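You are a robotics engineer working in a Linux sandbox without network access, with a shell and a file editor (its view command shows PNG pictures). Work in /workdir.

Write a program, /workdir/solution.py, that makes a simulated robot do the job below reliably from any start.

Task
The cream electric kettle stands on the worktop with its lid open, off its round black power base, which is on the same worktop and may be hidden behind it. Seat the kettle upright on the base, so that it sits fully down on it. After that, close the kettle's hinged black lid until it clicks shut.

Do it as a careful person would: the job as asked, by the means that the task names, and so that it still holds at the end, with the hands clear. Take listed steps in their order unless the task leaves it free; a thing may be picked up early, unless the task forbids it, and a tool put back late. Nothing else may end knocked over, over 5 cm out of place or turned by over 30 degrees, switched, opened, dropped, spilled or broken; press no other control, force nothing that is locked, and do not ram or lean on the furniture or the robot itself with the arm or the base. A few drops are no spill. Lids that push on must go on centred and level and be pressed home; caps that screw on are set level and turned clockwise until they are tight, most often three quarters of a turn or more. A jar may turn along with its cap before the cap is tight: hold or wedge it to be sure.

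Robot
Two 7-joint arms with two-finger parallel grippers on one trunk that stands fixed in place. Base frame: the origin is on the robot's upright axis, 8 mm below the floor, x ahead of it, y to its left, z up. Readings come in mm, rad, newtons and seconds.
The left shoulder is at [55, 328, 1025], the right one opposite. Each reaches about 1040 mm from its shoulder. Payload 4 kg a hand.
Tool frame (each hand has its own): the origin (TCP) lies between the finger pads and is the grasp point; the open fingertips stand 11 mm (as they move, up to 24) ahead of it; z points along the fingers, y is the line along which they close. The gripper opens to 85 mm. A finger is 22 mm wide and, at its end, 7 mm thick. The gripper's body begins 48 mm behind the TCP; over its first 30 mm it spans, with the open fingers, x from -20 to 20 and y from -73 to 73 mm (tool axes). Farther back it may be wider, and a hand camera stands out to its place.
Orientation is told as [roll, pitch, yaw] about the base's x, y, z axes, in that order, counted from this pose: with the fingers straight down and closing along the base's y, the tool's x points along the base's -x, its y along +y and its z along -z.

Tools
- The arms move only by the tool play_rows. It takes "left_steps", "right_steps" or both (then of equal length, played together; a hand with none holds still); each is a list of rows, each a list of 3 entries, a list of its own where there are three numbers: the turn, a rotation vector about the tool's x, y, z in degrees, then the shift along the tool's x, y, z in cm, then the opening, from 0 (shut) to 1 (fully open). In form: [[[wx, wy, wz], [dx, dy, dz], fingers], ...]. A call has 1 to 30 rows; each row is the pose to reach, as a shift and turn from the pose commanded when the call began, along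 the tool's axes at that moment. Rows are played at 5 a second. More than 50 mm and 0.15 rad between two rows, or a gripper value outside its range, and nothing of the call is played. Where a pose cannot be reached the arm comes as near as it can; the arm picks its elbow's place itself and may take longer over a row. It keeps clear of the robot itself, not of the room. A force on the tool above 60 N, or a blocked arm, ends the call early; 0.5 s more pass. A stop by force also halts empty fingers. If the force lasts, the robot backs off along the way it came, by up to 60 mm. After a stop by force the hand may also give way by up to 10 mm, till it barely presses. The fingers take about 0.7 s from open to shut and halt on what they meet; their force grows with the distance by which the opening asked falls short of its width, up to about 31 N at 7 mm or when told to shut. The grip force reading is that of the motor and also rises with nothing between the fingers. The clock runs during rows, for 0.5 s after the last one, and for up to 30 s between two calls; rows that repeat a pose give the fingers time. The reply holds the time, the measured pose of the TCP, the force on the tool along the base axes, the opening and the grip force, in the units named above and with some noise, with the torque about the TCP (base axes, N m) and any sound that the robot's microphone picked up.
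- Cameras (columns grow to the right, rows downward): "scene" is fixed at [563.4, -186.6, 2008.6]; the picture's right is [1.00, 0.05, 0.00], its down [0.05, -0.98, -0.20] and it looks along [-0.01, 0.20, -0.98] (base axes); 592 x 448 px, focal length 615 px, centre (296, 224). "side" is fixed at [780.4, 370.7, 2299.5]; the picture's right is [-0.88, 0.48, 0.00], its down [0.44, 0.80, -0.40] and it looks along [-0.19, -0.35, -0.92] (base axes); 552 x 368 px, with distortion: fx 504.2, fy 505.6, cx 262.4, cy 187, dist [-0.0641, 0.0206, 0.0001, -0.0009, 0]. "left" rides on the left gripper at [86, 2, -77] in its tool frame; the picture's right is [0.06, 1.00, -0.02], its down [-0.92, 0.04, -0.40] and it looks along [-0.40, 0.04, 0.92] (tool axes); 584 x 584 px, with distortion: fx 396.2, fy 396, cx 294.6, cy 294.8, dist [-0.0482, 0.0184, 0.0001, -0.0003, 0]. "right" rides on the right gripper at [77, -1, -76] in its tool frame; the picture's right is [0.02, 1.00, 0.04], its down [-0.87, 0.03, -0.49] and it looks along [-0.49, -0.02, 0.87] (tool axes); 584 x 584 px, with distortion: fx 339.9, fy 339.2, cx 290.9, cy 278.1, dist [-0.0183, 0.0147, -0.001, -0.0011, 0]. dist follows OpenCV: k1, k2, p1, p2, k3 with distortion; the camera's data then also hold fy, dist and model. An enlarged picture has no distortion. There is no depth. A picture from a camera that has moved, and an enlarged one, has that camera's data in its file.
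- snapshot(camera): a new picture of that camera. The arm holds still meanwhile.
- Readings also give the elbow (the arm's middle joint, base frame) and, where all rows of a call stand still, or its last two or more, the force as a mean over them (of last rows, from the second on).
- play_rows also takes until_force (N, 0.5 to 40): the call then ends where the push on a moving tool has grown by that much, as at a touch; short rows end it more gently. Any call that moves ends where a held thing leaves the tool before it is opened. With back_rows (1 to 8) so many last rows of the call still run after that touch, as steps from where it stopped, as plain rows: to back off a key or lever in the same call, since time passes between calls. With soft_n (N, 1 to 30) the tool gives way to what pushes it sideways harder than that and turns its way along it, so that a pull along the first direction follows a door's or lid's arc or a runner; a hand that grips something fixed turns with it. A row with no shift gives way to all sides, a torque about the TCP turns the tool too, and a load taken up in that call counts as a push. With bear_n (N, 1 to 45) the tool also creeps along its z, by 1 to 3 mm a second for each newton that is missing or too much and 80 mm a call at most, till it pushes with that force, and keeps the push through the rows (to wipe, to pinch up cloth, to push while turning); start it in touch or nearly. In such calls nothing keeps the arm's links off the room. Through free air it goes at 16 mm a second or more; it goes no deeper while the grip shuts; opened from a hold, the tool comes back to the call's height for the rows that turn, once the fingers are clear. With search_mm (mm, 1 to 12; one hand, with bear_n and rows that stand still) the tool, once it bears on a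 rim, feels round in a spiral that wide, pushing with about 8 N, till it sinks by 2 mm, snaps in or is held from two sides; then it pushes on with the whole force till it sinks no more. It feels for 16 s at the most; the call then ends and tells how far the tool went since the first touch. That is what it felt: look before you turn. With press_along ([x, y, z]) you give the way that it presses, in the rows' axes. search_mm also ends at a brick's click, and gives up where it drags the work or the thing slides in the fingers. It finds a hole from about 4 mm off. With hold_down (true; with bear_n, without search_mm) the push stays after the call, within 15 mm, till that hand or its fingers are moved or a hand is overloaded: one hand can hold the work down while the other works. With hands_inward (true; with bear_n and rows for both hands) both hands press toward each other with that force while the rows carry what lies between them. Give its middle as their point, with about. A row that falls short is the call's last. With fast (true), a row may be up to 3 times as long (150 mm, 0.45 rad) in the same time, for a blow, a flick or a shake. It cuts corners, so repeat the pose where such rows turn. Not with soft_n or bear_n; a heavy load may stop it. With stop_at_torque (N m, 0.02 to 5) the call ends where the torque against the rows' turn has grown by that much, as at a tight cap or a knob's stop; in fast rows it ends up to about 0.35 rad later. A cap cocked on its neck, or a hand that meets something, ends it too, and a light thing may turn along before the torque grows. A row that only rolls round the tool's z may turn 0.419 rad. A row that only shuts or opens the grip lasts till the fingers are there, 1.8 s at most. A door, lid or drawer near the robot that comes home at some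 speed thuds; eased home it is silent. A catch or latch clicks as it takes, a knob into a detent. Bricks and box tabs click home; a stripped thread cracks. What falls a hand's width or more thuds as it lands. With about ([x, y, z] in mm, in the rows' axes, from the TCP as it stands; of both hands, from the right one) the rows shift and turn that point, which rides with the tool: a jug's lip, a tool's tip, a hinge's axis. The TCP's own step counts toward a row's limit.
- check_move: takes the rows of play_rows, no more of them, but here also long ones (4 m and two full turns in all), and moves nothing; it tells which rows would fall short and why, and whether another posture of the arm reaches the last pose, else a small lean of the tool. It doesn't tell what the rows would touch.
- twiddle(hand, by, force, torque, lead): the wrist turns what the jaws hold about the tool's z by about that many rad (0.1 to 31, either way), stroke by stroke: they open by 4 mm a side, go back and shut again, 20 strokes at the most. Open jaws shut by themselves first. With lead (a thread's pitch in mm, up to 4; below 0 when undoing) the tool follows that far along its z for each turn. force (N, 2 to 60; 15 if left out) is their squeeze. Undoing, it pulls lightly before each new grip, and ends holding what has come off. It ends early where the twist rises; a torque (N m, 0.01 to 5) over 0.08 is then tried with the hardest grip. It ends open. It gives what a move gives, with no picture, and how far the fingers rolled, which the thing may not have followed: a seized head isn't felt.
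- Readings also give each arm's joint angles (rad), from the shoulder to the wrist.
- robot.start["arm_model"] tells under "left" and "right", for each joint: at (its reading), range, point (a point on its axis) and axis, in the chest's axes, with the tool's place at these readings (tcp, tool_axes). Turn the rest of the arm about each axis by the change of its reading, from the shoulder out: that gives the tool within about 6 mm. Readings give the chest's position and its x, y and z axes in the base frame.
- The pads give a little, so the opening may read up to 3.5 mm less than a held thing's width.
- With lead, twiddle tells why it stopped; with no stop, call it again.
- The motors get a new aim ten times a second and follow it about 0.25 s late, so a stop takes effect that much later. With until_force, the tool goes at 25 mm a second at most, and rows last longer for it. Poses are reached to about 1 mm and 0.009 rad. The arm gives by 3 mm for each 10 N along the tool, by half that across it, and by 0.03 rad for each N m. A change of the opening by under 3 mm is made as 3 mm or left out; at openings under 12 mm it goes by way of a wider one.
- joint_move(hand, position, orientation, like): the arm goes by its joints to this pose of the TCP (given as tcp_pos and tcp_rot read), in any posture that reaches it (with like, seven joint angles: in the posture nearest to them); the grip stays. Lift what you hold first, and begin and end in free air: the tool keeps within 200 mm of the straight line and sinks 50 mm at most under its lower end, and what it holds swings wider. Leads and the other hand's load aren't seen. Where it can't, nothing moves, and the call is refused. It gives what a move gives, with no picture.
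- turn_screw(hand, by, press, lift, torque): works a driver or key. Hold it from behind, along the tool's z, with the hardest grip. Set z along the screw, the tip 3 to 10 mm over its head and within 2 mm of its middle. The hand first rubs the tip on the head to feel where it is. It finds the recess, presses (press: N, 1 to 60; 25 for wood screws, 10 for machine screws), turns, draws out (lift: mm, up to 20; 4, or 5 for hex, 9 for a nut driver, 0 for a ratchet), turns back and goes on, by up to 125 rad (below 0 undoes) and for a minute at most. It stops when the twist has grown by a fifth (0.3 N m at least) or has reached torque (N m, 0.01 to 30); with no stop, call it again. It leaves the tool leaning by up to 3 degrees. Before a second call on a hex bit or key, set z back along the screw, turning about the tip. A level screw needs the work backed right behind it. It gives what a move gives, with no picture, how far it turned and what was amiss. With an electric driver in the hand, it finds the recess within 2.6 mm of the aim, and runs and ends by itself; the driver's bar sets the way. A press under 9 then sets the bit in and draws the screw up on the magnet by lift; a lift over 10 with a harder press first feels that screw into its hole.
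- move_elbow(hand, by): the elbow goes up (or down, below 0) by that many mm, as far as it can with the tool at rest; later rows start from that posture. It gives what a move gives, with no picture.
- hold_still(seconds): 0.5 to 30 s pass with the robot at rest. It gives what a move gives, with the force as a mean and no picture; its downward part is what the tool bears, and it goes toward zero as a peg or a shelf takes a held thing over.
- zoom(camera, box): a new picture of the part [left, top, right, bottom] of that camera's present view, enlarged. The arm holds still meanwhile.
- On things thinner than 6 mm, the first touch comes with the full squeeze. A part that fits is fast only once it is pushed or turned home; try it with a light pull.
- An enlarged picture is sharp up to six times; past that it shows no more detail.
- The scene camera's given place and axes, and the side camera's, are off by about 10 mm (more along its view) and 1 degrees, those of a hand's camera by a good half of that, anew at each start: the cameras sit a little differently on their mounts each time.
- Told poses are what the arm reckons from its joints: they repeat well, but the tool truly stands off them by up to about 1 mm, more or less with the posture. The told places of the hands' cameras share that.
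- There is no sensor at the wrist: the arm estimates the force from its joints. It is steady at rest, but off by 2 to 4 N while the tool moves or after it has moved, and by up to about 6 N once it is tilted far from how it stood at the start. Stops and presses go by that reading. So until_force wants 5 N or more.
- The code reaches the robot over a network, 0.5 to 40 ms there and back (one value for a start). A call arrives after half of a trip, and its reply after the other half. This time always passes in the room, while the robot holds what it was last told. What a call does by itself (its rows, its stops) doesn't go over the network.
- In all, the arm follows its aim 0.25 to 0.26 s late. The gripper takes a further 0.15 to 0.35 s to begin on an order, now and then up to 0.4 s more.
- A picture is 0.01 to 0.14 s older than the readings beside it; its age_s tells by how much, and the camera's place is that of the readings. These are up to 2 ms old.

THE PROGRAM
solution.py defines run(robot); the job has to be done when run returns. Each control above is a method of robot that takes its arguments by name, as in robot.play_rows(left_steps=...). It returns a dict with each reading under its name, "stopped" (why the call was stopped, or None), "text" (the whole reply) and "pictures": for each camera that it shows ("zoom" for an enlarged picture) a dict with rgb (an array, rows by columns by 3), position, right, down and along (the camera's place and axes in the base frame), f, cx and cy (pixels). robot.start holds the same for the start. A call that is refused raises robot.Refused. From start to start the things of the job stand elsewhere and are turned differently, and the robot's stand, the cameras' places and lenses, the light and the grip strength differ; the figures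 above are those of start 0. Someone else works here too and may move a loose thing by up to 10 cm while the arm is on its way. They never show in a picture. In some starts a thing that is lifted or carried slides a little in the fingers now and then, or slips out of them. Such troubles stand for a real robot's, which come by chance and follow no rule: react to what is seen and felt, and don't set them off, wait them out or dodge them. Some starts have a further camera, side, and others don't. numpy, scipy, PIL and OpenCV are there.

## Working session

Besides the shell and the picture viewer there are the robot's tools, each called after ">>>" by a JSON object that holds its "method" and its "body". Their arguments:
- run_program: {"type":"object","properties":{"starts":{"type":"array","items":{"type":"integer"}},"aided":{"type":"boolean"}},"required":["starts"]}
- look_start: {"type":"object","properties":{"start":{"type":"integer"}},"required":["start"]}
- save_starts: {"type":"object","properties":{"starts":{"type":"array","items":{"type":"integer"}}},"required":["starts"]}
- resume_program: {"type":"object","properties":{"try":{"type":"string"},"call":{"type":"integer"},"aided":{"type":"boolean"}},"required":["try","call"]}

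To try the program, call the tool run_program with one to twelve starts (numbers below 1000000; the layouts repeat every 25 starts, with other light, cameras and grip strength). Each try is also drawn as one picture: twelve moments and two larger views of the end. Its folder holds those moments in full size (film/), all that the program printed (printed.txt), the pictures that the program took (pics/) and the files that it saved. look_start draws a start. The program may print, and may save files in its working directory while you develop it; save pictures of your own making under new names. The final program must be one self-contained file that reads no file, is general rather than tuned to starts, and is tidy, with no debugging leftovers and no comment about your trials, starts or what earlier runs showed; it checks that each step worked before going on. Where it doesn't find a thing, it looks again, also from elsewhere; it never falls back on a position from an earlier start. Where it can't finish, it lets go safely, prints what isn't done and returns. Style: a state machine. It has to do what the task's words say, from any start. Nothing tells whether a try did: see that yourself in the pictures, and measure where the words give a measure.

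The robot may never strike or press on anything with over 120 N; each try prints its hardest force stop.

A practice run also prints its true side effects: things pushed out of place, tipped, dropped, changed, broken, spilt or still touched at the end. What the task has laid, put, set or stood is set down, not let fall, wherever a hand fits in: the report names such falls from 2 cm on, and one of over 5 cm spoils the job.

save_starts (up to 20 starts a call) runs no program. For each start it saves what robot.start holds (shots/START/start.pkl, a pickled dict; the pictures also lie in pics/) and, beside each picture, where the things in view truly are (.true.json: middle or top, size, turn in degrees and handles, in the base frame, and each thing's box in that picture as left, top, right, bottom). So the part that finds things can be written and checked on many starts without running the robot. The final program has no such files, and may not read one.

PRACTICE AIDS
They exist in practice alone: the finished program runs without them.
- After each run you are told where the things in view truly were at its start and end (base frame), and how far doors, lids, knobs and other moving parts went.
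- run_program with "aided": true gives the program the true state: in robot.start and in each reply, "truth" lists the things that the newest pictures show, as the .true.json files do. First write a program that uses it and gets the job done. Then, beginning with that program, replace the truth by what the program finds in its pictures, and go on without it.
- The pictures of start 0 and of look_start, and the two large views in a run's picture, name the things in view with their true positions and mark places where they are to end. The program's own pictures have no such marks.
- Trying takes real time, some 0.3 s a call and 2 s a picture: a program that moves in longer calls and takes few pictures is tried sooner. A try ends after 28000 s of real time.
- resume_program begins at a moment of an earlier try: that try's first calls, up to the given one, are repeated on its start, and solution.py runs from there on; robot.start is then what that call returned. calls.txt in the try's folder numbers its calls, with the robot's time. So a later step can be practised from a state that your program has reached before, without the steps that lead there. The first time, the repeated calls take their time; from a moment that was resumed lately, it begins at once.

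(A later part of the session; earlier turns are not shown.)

View /workdir/pics/m.png

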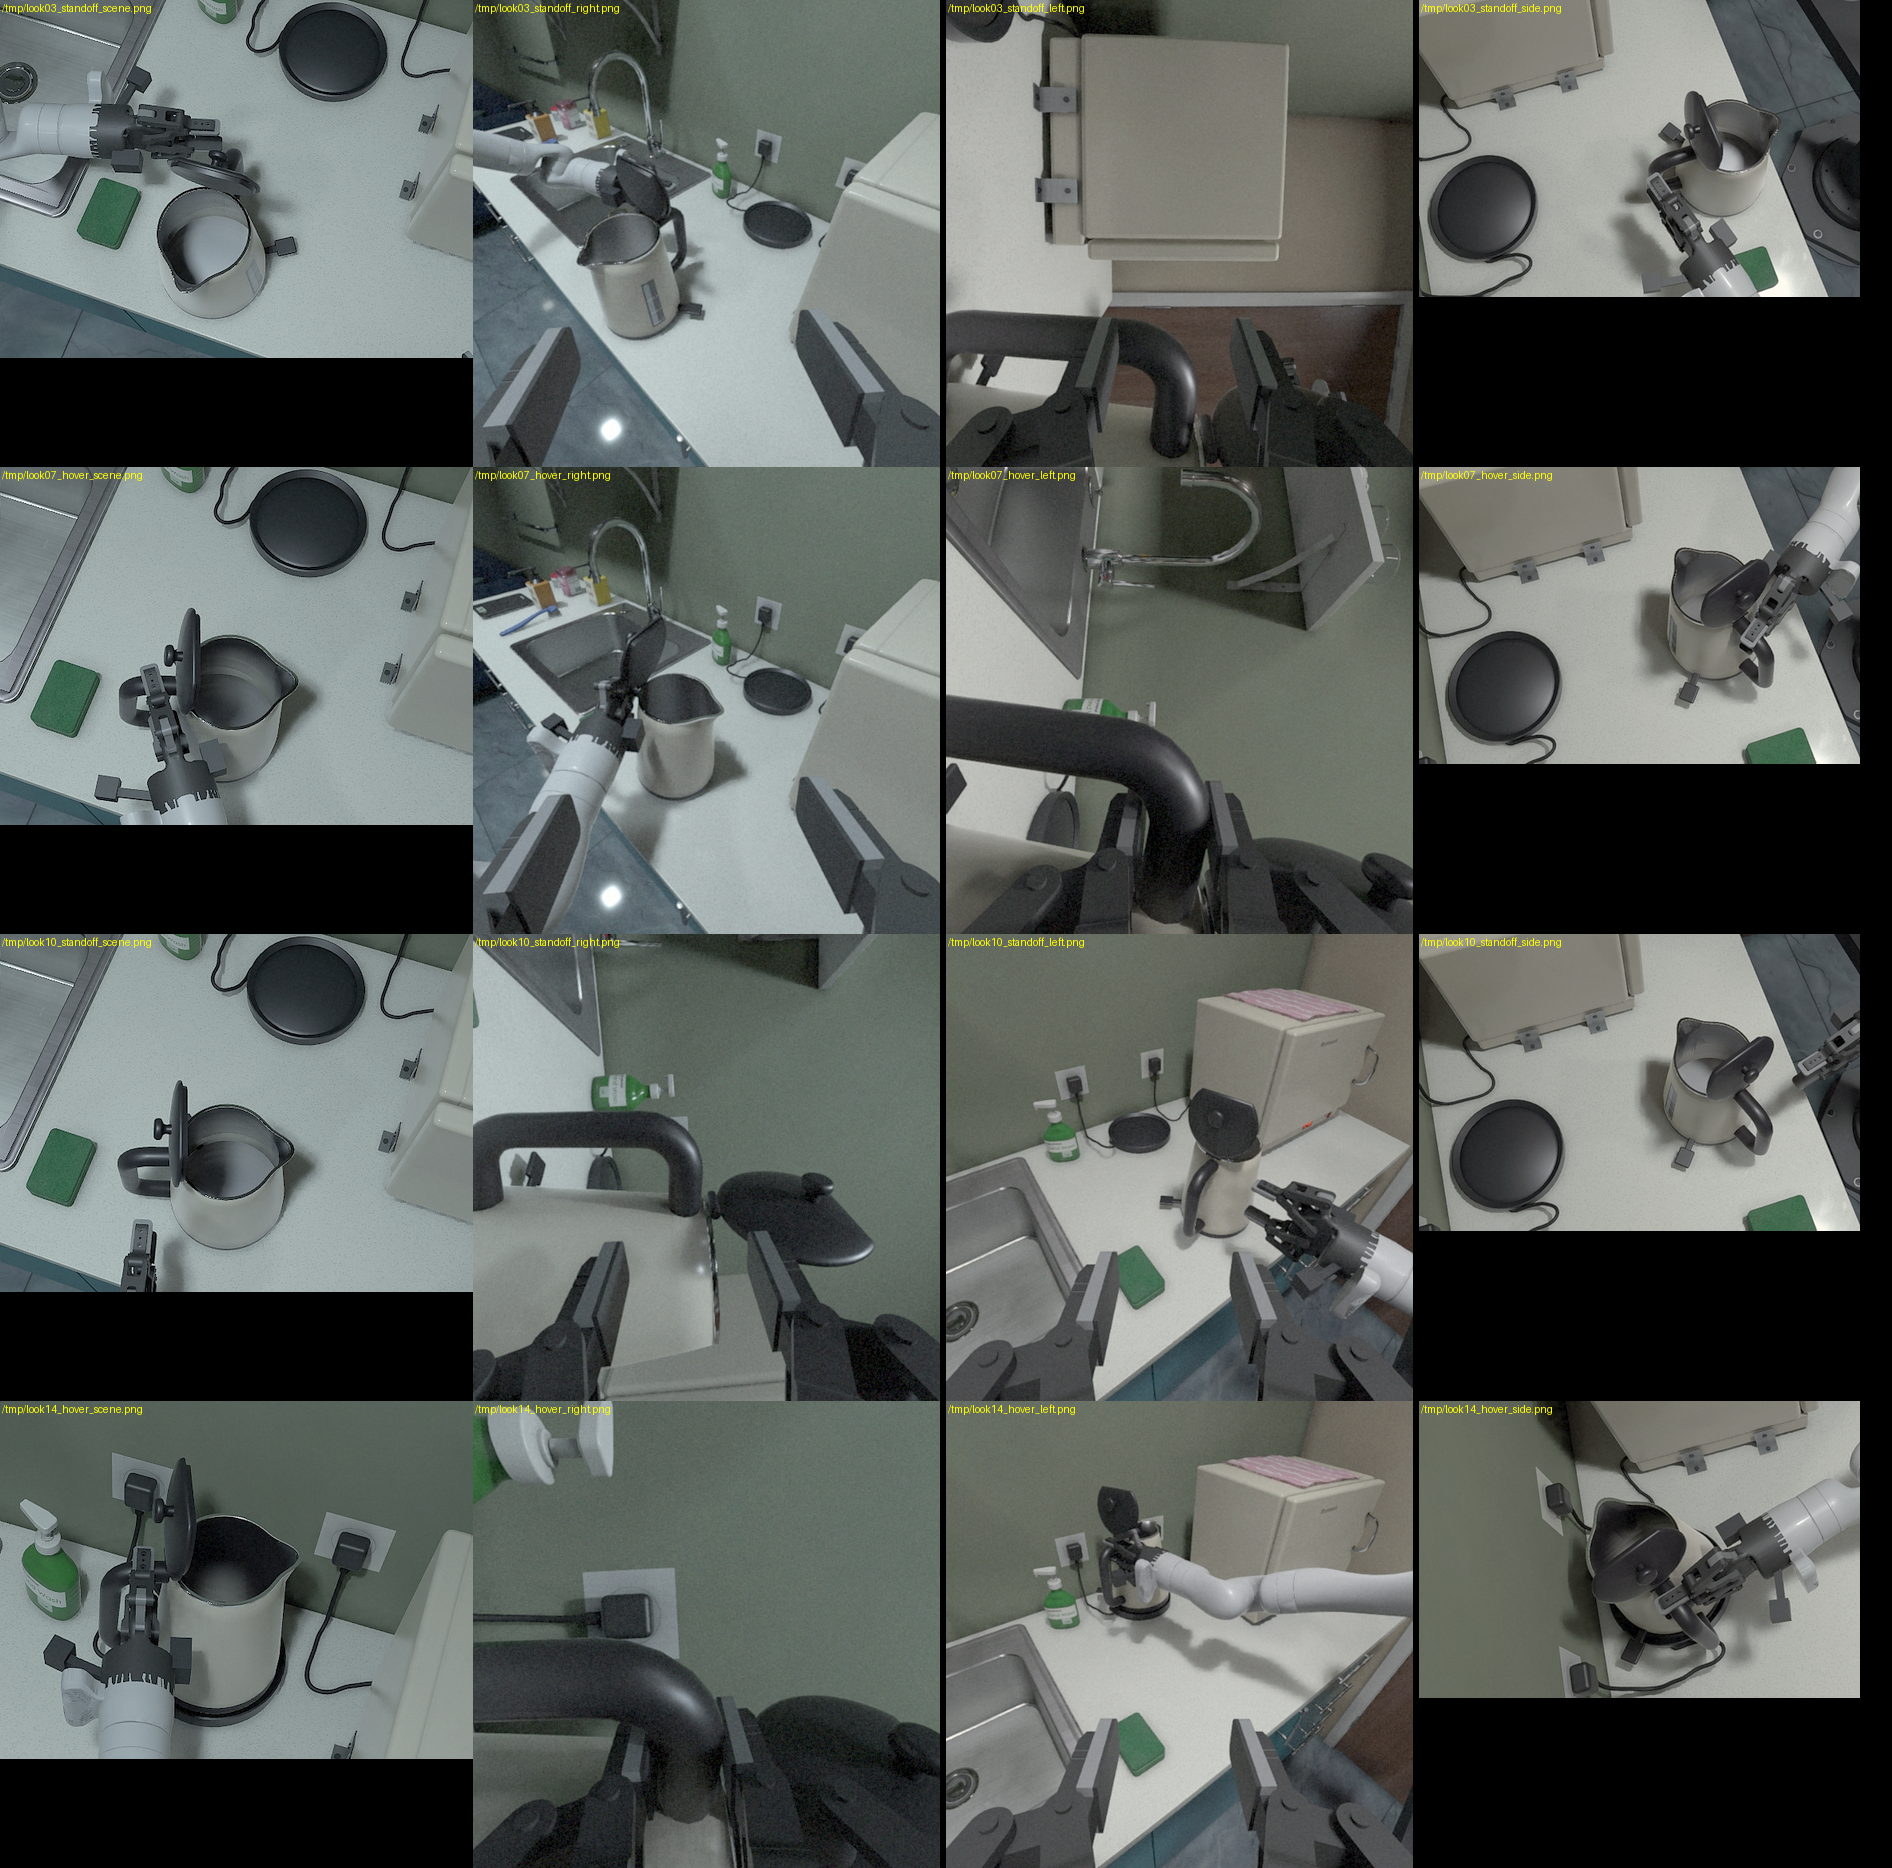

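```bash
cd /workdir && ls && ls src dev runs shots && cat src/a_head.py src/b_shape.py src/c_arm.py
```

```text
dev
mont.py
pics
pr.sh
runs
shots
solution.py
src
start0
tab.py
dev:
cam.py
e1.py
e2.py
e3.py
job0.py
kin.py
lib0.py
sight_truth.py

runs:
002_start10
003_start10
004_start10
005_start10
006_start10
006_start3

shots:
0
1
10
11
12
13
2
3
4
5
6
7
8
9

src:
a_head.py
b_shape.py
c_arm.py
e_plan.py
"""Seat the electric kettle on its power base, then click its lid shut.

The kettle and the base are found by fitting their outlines to the pictures of
all cameras.  The kettle is carried by the top bar of its handle with one finger
through the loop, which holds it level.  Lengths are in mm, angles in degrees
(joint angles in rad), places in the robot's base frame.
"""
import itertools

import cv2
import numpy as np
from scipy.spatial.transform import Rotation

UP = np.array([0.0, 0.0, 1.0])


class Setback(Exception):
    """A step did not work out."""


# ---------------------------------------------------------------- geometry

def unit(v):
    return v / np.maximum(np.linalg.norm(v, axis=-1, keepdims=True), 1e-9)


def wrap(angle):
    return (angle + 180.0) % 360.0 - 180.0


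def frame(place=(0, 0, 0), yaw=0.0, pitch=0.0, roll=0.0):
    """A 4 x 4 pose."""
    pose = np.eye(4)
    pose[:3, :3] = Rotation.from_euler("ZYX", [yaw, pitch, roll], degrees=True).as_matrix()
    pose[:3, 3] = place
    return pose


def angles(pose):
    """Yaw, pitch and roll of a pose."""
    return Rotation.from_matrix(pose[:3, :3]).as_euler("ZYX", degrees=True)


def apply(pose, points):
    return np.asarray(points, float) @ pose[:3, :3].T + pose[:3, 3]


def shifted(pose, by):
    return frame(by) @ pose


def between(a, b, share):
    turn = angles(a) + share * wrap(angles(b) - angles(a))
    return frame(a[:3, 3] + share * (b[:3, 3] - a[:3, 3]), *turn)


def apart(a, b):
    """Distance and angle between two poses."""
    turn = Rotation.from_matrix(a[:3, :3].T @ b[:3, :3]).magnitude()
    return np.linalg.norm(a[:3, 3] - b[:3, 3]), np.degrees(turn)


def steps(a, b, length, angle):
    """How many steps of at most that length and angle lead from a to b."""
    distance, turn = apart(a, b)
    return max(1, int(np.ceil(max(distance / length, turn / angle))))


def lean(pose):
    return np.degrees(np.arccos(np.clip(pose[2, 2], -1.0, 1.0)))


# ------------------------------------------------------------------ shapes

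# Kettle frame: origin in the middle of its foot, x toward the handle.
HANDLE_LINE = np.array([(60, 0, 177), (100, 0, 180), (113, 0, 174), (121, 0, 160), (123, 0, 130), (125, 0, 100),
                        (126, 0, 70), (122, 0, 58), (112, 0, 48), (76, 0, 39)], float)
TOP_BAR = np.array([88.0, 0.0, 179.0])
HINGE = np.array([61.0, 0.0, 199.0])
LID_OPEN, LID_RESTING = 82.0, 3.0
KNOB_TOP = np.array([-75.0, 0.0, 29.0])
SEAT_HEIGHT, RIM_HEIGHT = 17.0, 25.0


def lid_frame(angle):
    return frame(HINGE, pitch=angle)


def kettle_balls(pose, lid_angle):
    """Balls (x, y, z, radius) that fill the kettle."""
    body = [(0, 0, z, r) for z, r in ((40, 82), (80, 76), (120, 72), (160, 72))]
    handle = np.column_stack([HANDLE_LINE, np.full(len(HANDLE_LINE), 18.0)])
    lid = np.array([(x, y, 6, 22) for x in (-28, -61, -94) for y in (-40, 0, 40)] + [(-75, 0, 22, 14)], float)
    lid[:, :3] = apply(lid_frame(lid_angle), lid[:, :3])
    balls = np.vstack([body, handle, lid])
    balls[:, :3] = apply(pose, balls[:, :3])
    return balls


# -------------------------------------------------------------------- arms

# Hand poses have x along the fingers, y across the jaws and z toward the camera.
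TOOL_AXES = np.array([[0.0, 0.0, 1.0], [0.0, -1.0, 0.0], [1.0, 0.0, 0.0]])
TOOL_AT_ZERO = np.diag([-1.0, 1.0, -1.0])
FULL_OPENING = 85.0
HAND_BALLS = np.array([
    (-70, 0, 0, 26), (-105, 0, 0, 42), (-155, 0, 0, 48), (-205, 0, 0, 48), (-255, 0, 0, 50),
    (-309, 0, 0, 58), (-120, 0, -50, 26), (-165, 22, 58, 30), (-165, -22, 58, 30),
    (-85, 0, 86, 28)], float)


class Arm:
    """One arm: its kinematics, its bulk and its moves."""

    def __init__(self, robot, side):
        self.robot, self.side = robot, side
        self.sign = 1.0 if side == "left" else -1.0
        model = robot.start["arm_model"][side]
        chest = frame(robot.start["chest position"])
        chest[:3, :3] = np.transpose(robot.start["chest axes"])
        self.at = np.array(model["at"])
        self.range = np.array(model["range"])
        self.points = apply(chest, model["point"])
        self.axes = unit(np.array(model["axis"]) @ chest[:3, :3].T)
        self.hand = frame(apply(chest, model["tcp"]))
        self.hand[:3, :3] = chest[:3, :3] @ np.transpose(model["tool_axes"]) @ TOOL_AXES
        self.shoulder, elbow, wrist = self.points[[1, 3, 5]]
        self.upper = np.linalg.norm(elbow - self.shoulder)
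        self.fore = np.linalg.norm(wrist - elbow)
        self.hand_length = np.linalg.norm(self.hand[:3, 3] - wrist)
        self.reply = robot.start
        self.opening = min(self.width, FULL_OPENING)
        self.aim = self.pose

    @property
    def pose(self):
        pose = frame(self.reply[self.side + "_tcp_pos"])
        turn = Rotation.from_euler("xyz", self.reply[self.side + "_tcp_rot"]).as_matrix()
        pose[:3, :3] = turn @ TOOL_AT_ZERO @ TOOL_AXES
        return pose

    @property
    def joints(self):
        return np.array(self.reply[self.side + "_joint angles"])

    @property
    def width(self):
        return self.reply[self.side + "_grip_width"]

    @property
    def force(self):
        return np.array(self.reply[self.side + "_wrist_force"])

    def forward(self, joints):
        """The hand's pose, and the joints' places and axes, at these angles."""
        chain, places, axes = np.eye(4), [], []
        turns = Rotation.from_rotvec(self.axes * (joints - self.at)[:, None]).as_matrix()
        for point, axis, turn in zip(self.points, self.axes, turns):
            places.append(apply(chain, point))
            axes.append(chain[:3, :3] @ axis)
            link = np.eye(4)
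            link[:3, :3], link[:3, 3] = turn, point - turn @ point
            chain = chain @ link
        return chain @ self.hand, np.array(places), np.array(axes)

    def spare_reach(self, pose):
        wrist = apply(pose, (-self.hand_length, 0, 0))
        return self.upper + self.fore - np.linalg.norm(wrist - self.shoulder)

    def posture(self, pose):
        """Joint angles for a hand pose, elbow on top and wrist bent upward; or None."""
        wrist = apply(pose, (-self.hand_length, 0, 0)) - self.shoulder
        for _ in range(3):
            span = min(np.linalg.norm(wrist), self.upper + self.fore - 1.0)
            cosine = (span ** 2 - self.upper ** 2 - self.fore ** 2) / (2 * self.upper * self.fore)
            bend = np.arccos(np.clip(cosine, -1.0, 1.0))
            rise = np.arctan2(self.fore * np.sin(bend), self.upper + self.fore * np.cos(bend))
            joints = np.array([np.arctan2(wrist[1], wrist[0]) * np.sign(self.axes[0, 2]),
                               np.arctan2(np.hypot(*wrist[:2]), wrist[2]) - rise,
                               0.0, bend, 0.0, 0.0, 0.0])
            straight, _, axes = self.forward(joints)
            basis = np.column_stack([np.cross(axes[5], axes[4]), axes[5], axes[4]])
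            m = basis.T @ pose[:3, :3] @ straight[:3, :3].T @ basis
            joints[4:] = (np.arctan2(-m[1, 2], -m[0, 2]), -np.arccos(np.clip(m[2, 2], -1.0, 1.0)),
                          np.arctan2(-m[2, 1], m[2, 0]) * np.sign(axes[6] @ axes[4]))
            miss = pose[:3, 3] - self.forward(joints)[0][:3, 3]
            wrist = wrist + miss
        inside = np.all(joints > self.range[:, 0] + 0.1) and np.all(joints < self.range[:, 1] - 0.1)
        return joints if inside and np.linalg.norm(miss) < 3.0 else None

    def balls(self, joints=None):
        """Balls (x, y, z, radius) that fill the fingers, the hand and the arm."""
        hand, places, _ = self.forward(self.joints if joints is None else joints)
        half = self.width / 2
        finger = np.array([(10, half + 4, 0, 14), (-8, half + 5, 0, 15),
                           (-30, half + 14, 0, 19), (-60, half / 2 + 33, 0, 25)])
        balls = np.vstack([finger, finger * (1, -1, 1, 1), HAND_BALLS])
        balls[:, :3] = apply(hand, balls[:, :3])
        links = np.vstack([np.linspace(places[1], places[3], 7), np.linspace(places[3], places[5], 6)])
        return np.vstack([balls, np.column_stack([links, np.full(len(links), 55.0)])])

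    def rows(self, poses):
        """Rows of play_rows that lead through these hand poses."""
        rows = []
        for pose in poses:
            step = np.linalg.inv(self.aim) @ pose
            turn = TOOL_AXES @ Rotation.from_matrix(step[:3, :3]).as_rotvec(degrees=True)
            shift = TOOL_AXES @ step[:3, 3] / 10.0
            rows.append([turn.tolist(), shift.tolist(), self.opening / FULL_OPENING])
        return rows

    def note(self, reply, aim):
        """Take in the reply to a move; tell whether the move ran to its end."""
        self.reply = reply
        done = not reply["stopped"] and "out of reach" not in reply["text"]
        self.aim = aim if done else self.pose
        return done

    def follow(self, poses, **options):
        for first in range(0, len(poses), 30):
            part = poses[first:first + 30]
            reply = self.robot.play_rows(**{self.side + "_steps": self.rows(part)}, **options)
            if not self.note(reply, part[-1]):
                return False
        return True

    def glide(self, goal, pace=12.0, about=np.eye(4), **options):
        """Move with a soft start and end, so that the frame `about` of the hand goes straight."""
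        a, b = self.aim @ about, goal @ about
        count = steps(a, b, pace, pace / 3) + 1
        shares = (1 - np.cos(np.pi * np.arange(1, count + 1) / count)) / 2
        back = np.linalg.inv(about)
        return self.follow([between(a, b, share) @ back for share in shares], **options)

    def grip(self, opening):
        self.opening = opening
        self.follow([self.aim] * 3)

    def hop(self, pose, joints):
        """A short move by the joints, into the given posture."""
        turn = Rotation.from_matrix(pose[:3, :3] @ TOOL_AXES @ TOOL_AT_ZERO).as_euler("xyz")
        reply = self.robot.joint_move(hand=self.side, position=pose[:3, 3].tolist(),
                                      orientation=turn.tolist(), like=joints.tolist())
        if not self.note(reply, pose):
            raise Setback("the %s arm was stopped on its way" % self.side)
```

```bash
cd /workdir && cat src/e_plan.py dev/sight_truth.py dev/job0.py dev/cam.py mont.py
```

```text
# ---------------------------------------------------------------- planning

def post(arm):
    """Where a hand waits, clear of the worktop, with its camera on the work."""
    return frame((430, 270 * arm.sign, 1290), -42 * arm.sign, 20)


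def hook(offset):
    """The hand on the handle's top bar, in the kettle's frame, jaws closing vertically.

    At offset 0 the fingers would point along the bar; the camera is on the outer side.
    """
    bar = TOP_BAR + (0.3 * max(0.0, abs(offset) - 90), 0, 0)
    return frame(bar, 180 + offset, 0, -90 * np.sign(offset)) @ frame((-5, 0, 0))


def backed(pose, by):
    return pose @ frame((-by, 0, 0))


class Planner:
    """Chooses grips and ways that the arms can reach without meeting anything."""

    def __init__(self, arms, sight):
        self.arms, self.sight = arms, sight
        kettle, base = sight.kettle[:3, 3], sight.base
        # Only the lane in which kettle and base stand counts as free: an appliance stands to
        # its right, the wall behind it, and low things lie about.
        self.solids = [((420, -np.inf, -np.inf), (np.inf, np.inf, base[2] + 40)),
                       ((590, -np.inf, -np.inf), (np.inf, min(kettle[1] - 185, base[1] - 150), base[2] + 360)),
                       ((max(base[0] + 100, kettle[0] + 350), -np.inf, -np.inf), (np.inf,) * 3)]

    def room(self, arm, joints, with_kettle=True):
        """The least gap between an arm in this posture and everything else."""
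        balls = arm.balls(joints)
        gaps = [np.linalg.norm(balls[:, :3] - np.clip(balls[:, :3], low, high), axis=1) - balls[:, 3]
                for low, high in self.solids]
        others = [other.balls() for other in self.arms if other is not arm]
        if with_kettle:
            others.append(kettle_balls(self.sight.kettle, self.sight.lid))
        others = np.vstack(others)
        spans = np.linalg.norm(balls[:, None, :3] - others[:, :3], axis=2) - others[:, 3]
        return min(np.min(gaps), np.min(spans.min(axis=1) - balls[:, 3]))

    def ease(self, arm, poses, with_kettle=False):
        """How easily an arm holds all these poses; not above 0 where it cannot."""
        least = min(arm.spare_reach(pose) for pose in poses) - 10.0
        for pose in poses:
            joints = arm.posture(pose) if least > 0 else None
            if joints is None:
                return 0.0
            play = np.minimum(joints - arm.range[:, 0], arm.range[:, 1] - joints)[[0, 1, 4, 5, 6]].min()
            least = min(least, 200 * (play - 0.1), 2 * self.room(arm, joints, with_kettle))
        return least

    def leg(self, arm, a, b, gap):
        """Hops from a to b that keep that gap, or None."""
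        count = steps(a, b, 150, 35)
        hops, before = [], arm.posture(a)
        before = arm.joints if before is None or a is arm.aim else before
        for share in np.arange(1, count + 1) / count:
            pose = between(a, b, share)
            joints = arm.posture(pose)
            if joints is None or any(self.room(arm, q) < gap for q in np.linspace(before, joints, 8)[1:]):
                return None
            hops.append((pose, joints))
            before = joints
        return hops

    def route(self, arm, goal):
        """Hops that take an empty hand to the goal, or None."""
        joints = arm.posture(goal)
        if joints is None:
            return None
        gap = min(25.0, self.room(arm, arm.joints) - 3, self.room(arm, joints) - 3)

        def near(pose):
            return [[], [backed(pose, 100)], [shifted(pose, 120 * UP)], [shifted(backed(pose, 100), 220 * UP)]]

        ways = [[arm.aim] + out + middle + into + [goal]
                for out, middle, into in itertools.product(near(arm.aim), ([], [post(arm)]), near(goal))]
        ways.sort(key=lambda way: sum(apart(a, b)[0] + 30 for a, b in zip(way, way[1:])))
        for way in ways:
            hops = []
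            for a, b in zip(way, way[1:]):
                leg = self.leg(arm, a, b, gap)
                if leg is None:
                    break
                hops += leg
            else:
                return hops
        return None

    def moves(self, start, goals, lift):
        """(ease, arm, grip, goal) for each way to move the kettle from start to one of the goals."""
        found = []
        for arm, offset in itertools.product(self.arms, (70, -70, 85, -85, 95, -95, 105, -105)):
            grip = hook(offset)
            pick = self.ease(arm, [start @ grip, backed(start @ grip, STANDOFF)])
            for goal in goals if pick > 0 else ():
                high = frame((0, 0, self.sight.base[2] + lift - goal[2, 3])) @ goal
                way = [between(shifted(start, lift * UP), high, share) @ grip for share in (1, 0.75, 0.5, 0.25, 0)]
                ease = min(pick, self.ease(arm, way + [backed(goal @ grip, STANDOFF)]))
                if ease > 0:
                    found.append((min(ease, 40.0) - 0.2 * abs(abs(offset) - 80), arm, grip, goal))
        return found

    def seatings(self, start):
        """Ways onto the base; neither handle nor switch may end pointing at the wall."""
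        seat = self.sight.base + SEAT_HEIGHT * UP
        ways = self.moves(start, [frame(seat, yaw) for yaw in range(105, 226, 15)], CARRY_LIFT)
        return [(ease - 0.05 * abs(wrap(angles(goal)[0] - 180)) - 0.03 * apart(start, goal)[1], arm, grip, goal)
                for ease, arm, grip, goal in ways]

    def next_move(self):
        """Arm, grip and goal: onto the base if that is easy, else a turn that makes it so."""
        start = self.sight.kettle
        best = max(self.seatings(start), key=lambda way: way[0], default=None)
        if best is None or best[0] < 15:
            place = np.append(start[:2, 3], self.sight.base[2])
            for yaw in range(75, 211, 15):
                turned = frame(place, yaw)
                turn = max(self.moves(start, [turned], TURN_LIFT), key=lambda way: way[0], default=None)
                after = [way[0] for way in self.seatings(turned)] if turn else []
                if after:
                    worth = min(turn[0], max(after)) + 0.1 * max(turn[0], max(after)) - 10
                    if best is None or worth > best[0]:
                        best = (worth,) + turn[1:]
        if best is None:
            raise Setback("the handle is out of reach")
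        return best[1:]


STANDOFF = 100.0
CARRY_LIFT, TURN_LIFT = 39.0, 14.0
import pickle
class Sight:
    def __init__(s, robot, arms):
        s.robot=robot; s.arms=arms; s.n=0; s.take(robot.start)
    def take(s,rep):
        T={x['name']:x for x in rep['truth']}
        if 'kettle' in T:
            k=T['kettle'];yaw=k['yaw']
            a=np.radians(yaw);ex=np.array([np.cos(a),np.sin(a),0])
            s.kettle=frame(np.array([k['centre'][0],k['centre'][1],k['foot_top_z'][0]])-31.5*ex,yaw); s.k=k
        if 'kettle lid' in T: s.lid=T['kettle lid']['now']
        for x in rep['truth']:
            if x['name']=='kettle base' and 'top' in x: s.base=np.array(x['top'])-17*UP
    def shoot(s,cams,tag):
        out=[]
        for c in cams:
            r=s.robot.snapshot(camera=c); s.take(r)
            P=r['pictures'][c]
            pts=np.array([s.kettle[:3,3]+(x,y,z) for x in (-120,120) for y in (-120,120) for z in (0,280)]+[s.base+(x,y,0) for x in (-90,90) for y in (-90,90)])
            d=pts-P['position']; z=np.maximum(d@P['along'],50); u=P['cx']+P['f']*(d@P['right'])/z;v=P['cy']+P['f']*(d@P['down'])/z
            h,w=P['rgb'].shape[:2]
            box=[int(max(0,u.min())),int(max(0,v.min())),int(min(w,u.max())),int(min(h,v.max()))]
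            Z=s.robot.zoom(camera=c,box=box)['pictures']['zoom'] if c in ('scene','side') else None
            out.append(dict(cam=c,pic=P,zoom=Z,truth=r['truth'],rep={k:v for k,v in r.items() if k not in('pictures','truth')}))
        pickle.dump(out,open('look%02d_%s.pkl'%(s.n,tag),'wb')); s.n+=1
        print('  TRUE',tag,s.k['centre'],s.k['yaw'],s.k['tilt'],s.k['foot_top_z'],'axis',s.kettle[:3,3].round(1),'base',s.base,'lid',s.lid)
    def look(s,expected=None,tag='look'):
        s.shoot([c for c in s.robot.start['pictures']],tag)


def show(A,tag):
    L=A.reply;h=A.side
    print(tag,h,'t',L['t'],'p',L[h+'_tcp_pos'],'aim',A.aim[:3,3].round(1),'F',L[h+'_wrist_force'],'w',L[h+'_grip_width'],L[h+'_grip_force'],L['stopped'],'q',L[h+'_joint angles'],{k:v for k,v in L.items() if not k.startswith(('left_','right_','chest','left j','right j','stopped')) and k not in ('t','text','truth','pictures','arm_model')})
def aimed(eye,target,roll):
    pose=frame(eye,0,0,roll); d=unit(target-eye)
    yaw,pitch=np.degrees(np.arctan2(d[1],d[0])),0
    for _ in range(4):
        v=frame(eye,yaw,pitch,roll)[:3,:3]@(0.95,0,-0.3)
        yaw+=wrap(np.degrees(np.arctan2(d[1],d[0])-np.arctan2(v[1],v[0]))); pitch=min(30,pitch+np.degrees(np.arcsin(v[2])-np.arcsin(d[2])))
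    return frame(eye,yaw,pitch,roll)
def run(robot):
    arms=[Arm(robot,s) for s in ('left','right')]
    S=Sight(robot,arms)
    for A in arms:
        if A.aim[0,3]>380: A.glide(shifted(A.aim,(370-A.aim[0,3],0,0)),25)
        q0,q1=A.joints,A.posture(post(A))
        for u in (1/3,2/3,1):
            q=q0+u*(q1-q0); A.hop(A.forward(q)[0],q); show(A,'unfold')
    S.look(tag='survey')
    P=Planner(arms,S)
    def travel(A,goal):
        rt=P.route(A,goal)
        if rt is None: print('NO ROUTE',A.side,goal[:3,3],angles(goal),A.posture(goal)); return False
        for pose,q in rt: A.hop(pose,q)
        show(A,'travel %d'%len(rt)); return True
    K=S.kettle[:3,3]; mid=0.6*(K+130*UP)+0.4*S.base
    for A,views in zip(arms,([((20,270,290),-70),((-230,60,360),70)],[((-230,-70,370),-70),((-130,-290,220),70)])):
        for off,roll in views:
            eye=K+off
            if A.sign<0: eye[0]=min(eye[0],480)
            if travel(A,aimed(eye,mid,roll)): S.shoot([A.side],'survey')
        travel(A,post(A))
    for _ in range(2):
        A,g,goal=P.next_move(); print('PLAN',A.side,angles(g),goal[:3,3],angles(goal))
        A.grip(50)
        assert travel(A,backed(S.kettle@g,STANDOFF)); S.look(tag='standoff')
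        A.glide(backed(S.kettle@g,45)); S.shoot([A.side],'near')
        ok=A.glide(S.kettle@g,until_force=10); show(A,'in'); assert ok
        A.grip(0); show(A,'shut'); S.shoot(['side'],'shut')
        seat=goal[2,3]>S.base[2]+5; lift=CARRY_LIFT if seat else TURN_LIFT
        A.glide(shifted(A.aim,lift*UP),6); show(A,'lift'); S.look(tag='lift')
        ok=A.glide(shifted(goal,(S.base[2]+lift-goal[2,3])*UP)@g,about=np.linalg.inv(g)); show(A,'carry'); assert ok
        S.look(tag='hover')
        A.glide(shifted(goal,-1*UP)@g,4,until_force=20); show(A,'down'); S.shoot(['side'],'down')
        A.grip(50); show(A,'open')
        A.glide(backed(A.aim,STANDOFF),10); show(A,'out')
        S.look(tag='released')
        if seat: break
        travel(A,post(A))
    best=None
    for B in arms:
        for off in range(-90,91,15):
            for pitch in (10,25):
                a,b=[S.kettle@frame((x,0,245),180+off,pitch)@frame((-15,0,0)) for x in (140,5)]
                e=min(P.ease(B,[a],True),P.ease(B,[b]),50)-0.1*abs(off)+(10 if B is A else 0)
                if best is None or e>best[0]: best=(e,B,a,b,off,pitch)
    e,B,a,b,off,pitch=best; print('PUSH',e,B.side,off,pitch)
    if B is not A: travel(A,post(A))
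    A=B; A.grip(0); assert travel(A,a)
    for u in (0.55,0.65,0.75,0.85,1):
        A.glide(between(a,b,u),6); show(A,'push'); S.shoot(['scene'],'push')
    A.glide(shifted(A.aim,30*UP)); S.look(tag='tipped')
    best=None
    knob=apply(S.kettle@lid_frame(3),KNOB_TOP)
    for az in range(-90,46,15):
        for pitch in (0,15,30):
            a=frame(knob+35*UP,az,pitch)@frame((-8,0,11)); e=min(P.ease(A,[a],True),40)+0.2*pitch-0.05*apart(a,A.aim)[1]
            if best is None or e>best[0]: best=(e,a,az,pitch)
    e,a,az,pitch=best; print('PRESS',e,az,pitch)
    assert travel(A,a)
    A.glide(shifted(a,-45*UP),3,until_force=6); show(A,'touch'); S.shoot(['scene'],'touch')
    for i in range(12):
        A.follow([shifted(A.aim,-1.5*UP)]*3); show(A,'press')
        if 'click' in A.reply['text']: print(A.reply['text']); break
    S.look(tag='pressed')
    A.glide(a); travel(A,post(A)); S.look(tag='end')
import numpy as np, cv2, json, pickle
from PIL import Image
def load(png):
    d=json.load(open(png[:-4]+'.json')); d['rgb']=np.array(Image.open(png).convert('RGB'))
    for k in ('position','right','down','along','dist'):
        if k in d: d[k]=np.array(d[k],float)
    return d
def proj(P,X):
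    d=np.asarray(X,float)-P['position']; z=d@P['along']; x=d@P['right']/z; y=d@P['down']/z
    if 'dist' in P:
        k1,k2,p1,p2,k3=P['dist']; r=x*x+y*y; s=1+k1*r+k2*r*r+k3*r**3
        x,y=x*s+2*p1*x*y+p2*(r+2*x*x), y*s+p1*(r+2*y*y)+2*p2*x*y
    return np.stack([P['cx']+P['f']*x,P['cy']+P.get('fy',P['f'])*y],-1)
def rect(P,o,ex,ey,xr,yr,s=3,gamma=.6):
    xs=np.arange(xr[0],xr[1],1/s); ys=np.arange(yr[1],yr[0],-1/s)
    X=o+xs[None,:,None]*ex+ys[:,None,None]*ey
    uv=(proj(P,X)-0.5).astype('float32')
    im=cv2.remap(P['rgb'],uv[...,0],uv[...,1],cv2.INTER_CUBIC)
    im=(255*(im/255.)**gamma).astype('uint8'); g=im.copy()
    for x in range(xr[0],xr[1],20):
        c=int((x-xr[0])*s); cv2.line(g,(c,0),(c,im.shape[0]),(255,255,0),1); cv2.putText(im,str(x),(c+1,10),0,.35,(255,0,0))
    for y in range(yr[0],yr[1],20):
        c=int((yr[1]-y)*s); cv2.line(g,(0,c),(im.shape[1],c),(255,255,0),1); cv2.putText(im,str(y),(1,c-1),0,.35,(255,0,0))
    return (im*.8+g*.2).astype('uint8')
import sys,glob
from PIL import Image, ImageDraw
import numpy as np
def mont(files,out='/workdir/pics/m.png',cols=3,gamma=0.6,scale=1):
    ims=[Image.open(f).convert('RGB') for f in files]
    if scale!=1: ims=[m.resize((int(m.width*scale),int(m.height*scale)),Image.LANCZOS) for m in ims]
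    w=max(i.width for i in ims);h=max(i.height for i in ims)
    W=Image.new('RGB',(w*cols,h*((len(ims)+cols-1)//cols)))
    for i,m in enumerate(ims):
        m=Image.fromarray((255*(np.array(m)/255.)**gamma).astype('uint8'))
        ImageDraw.Draw(m).text((2,2),files[i][-40:],fill=(255,255,0))
        W.paste(m,(w*(i%cols),h*(i//cols)))
    W.save(out)
if __name__=='__main__':
    mont(sys.argv[3:],cols=int(sys.argv[1]),scale=float(sys.argv[2]))
```

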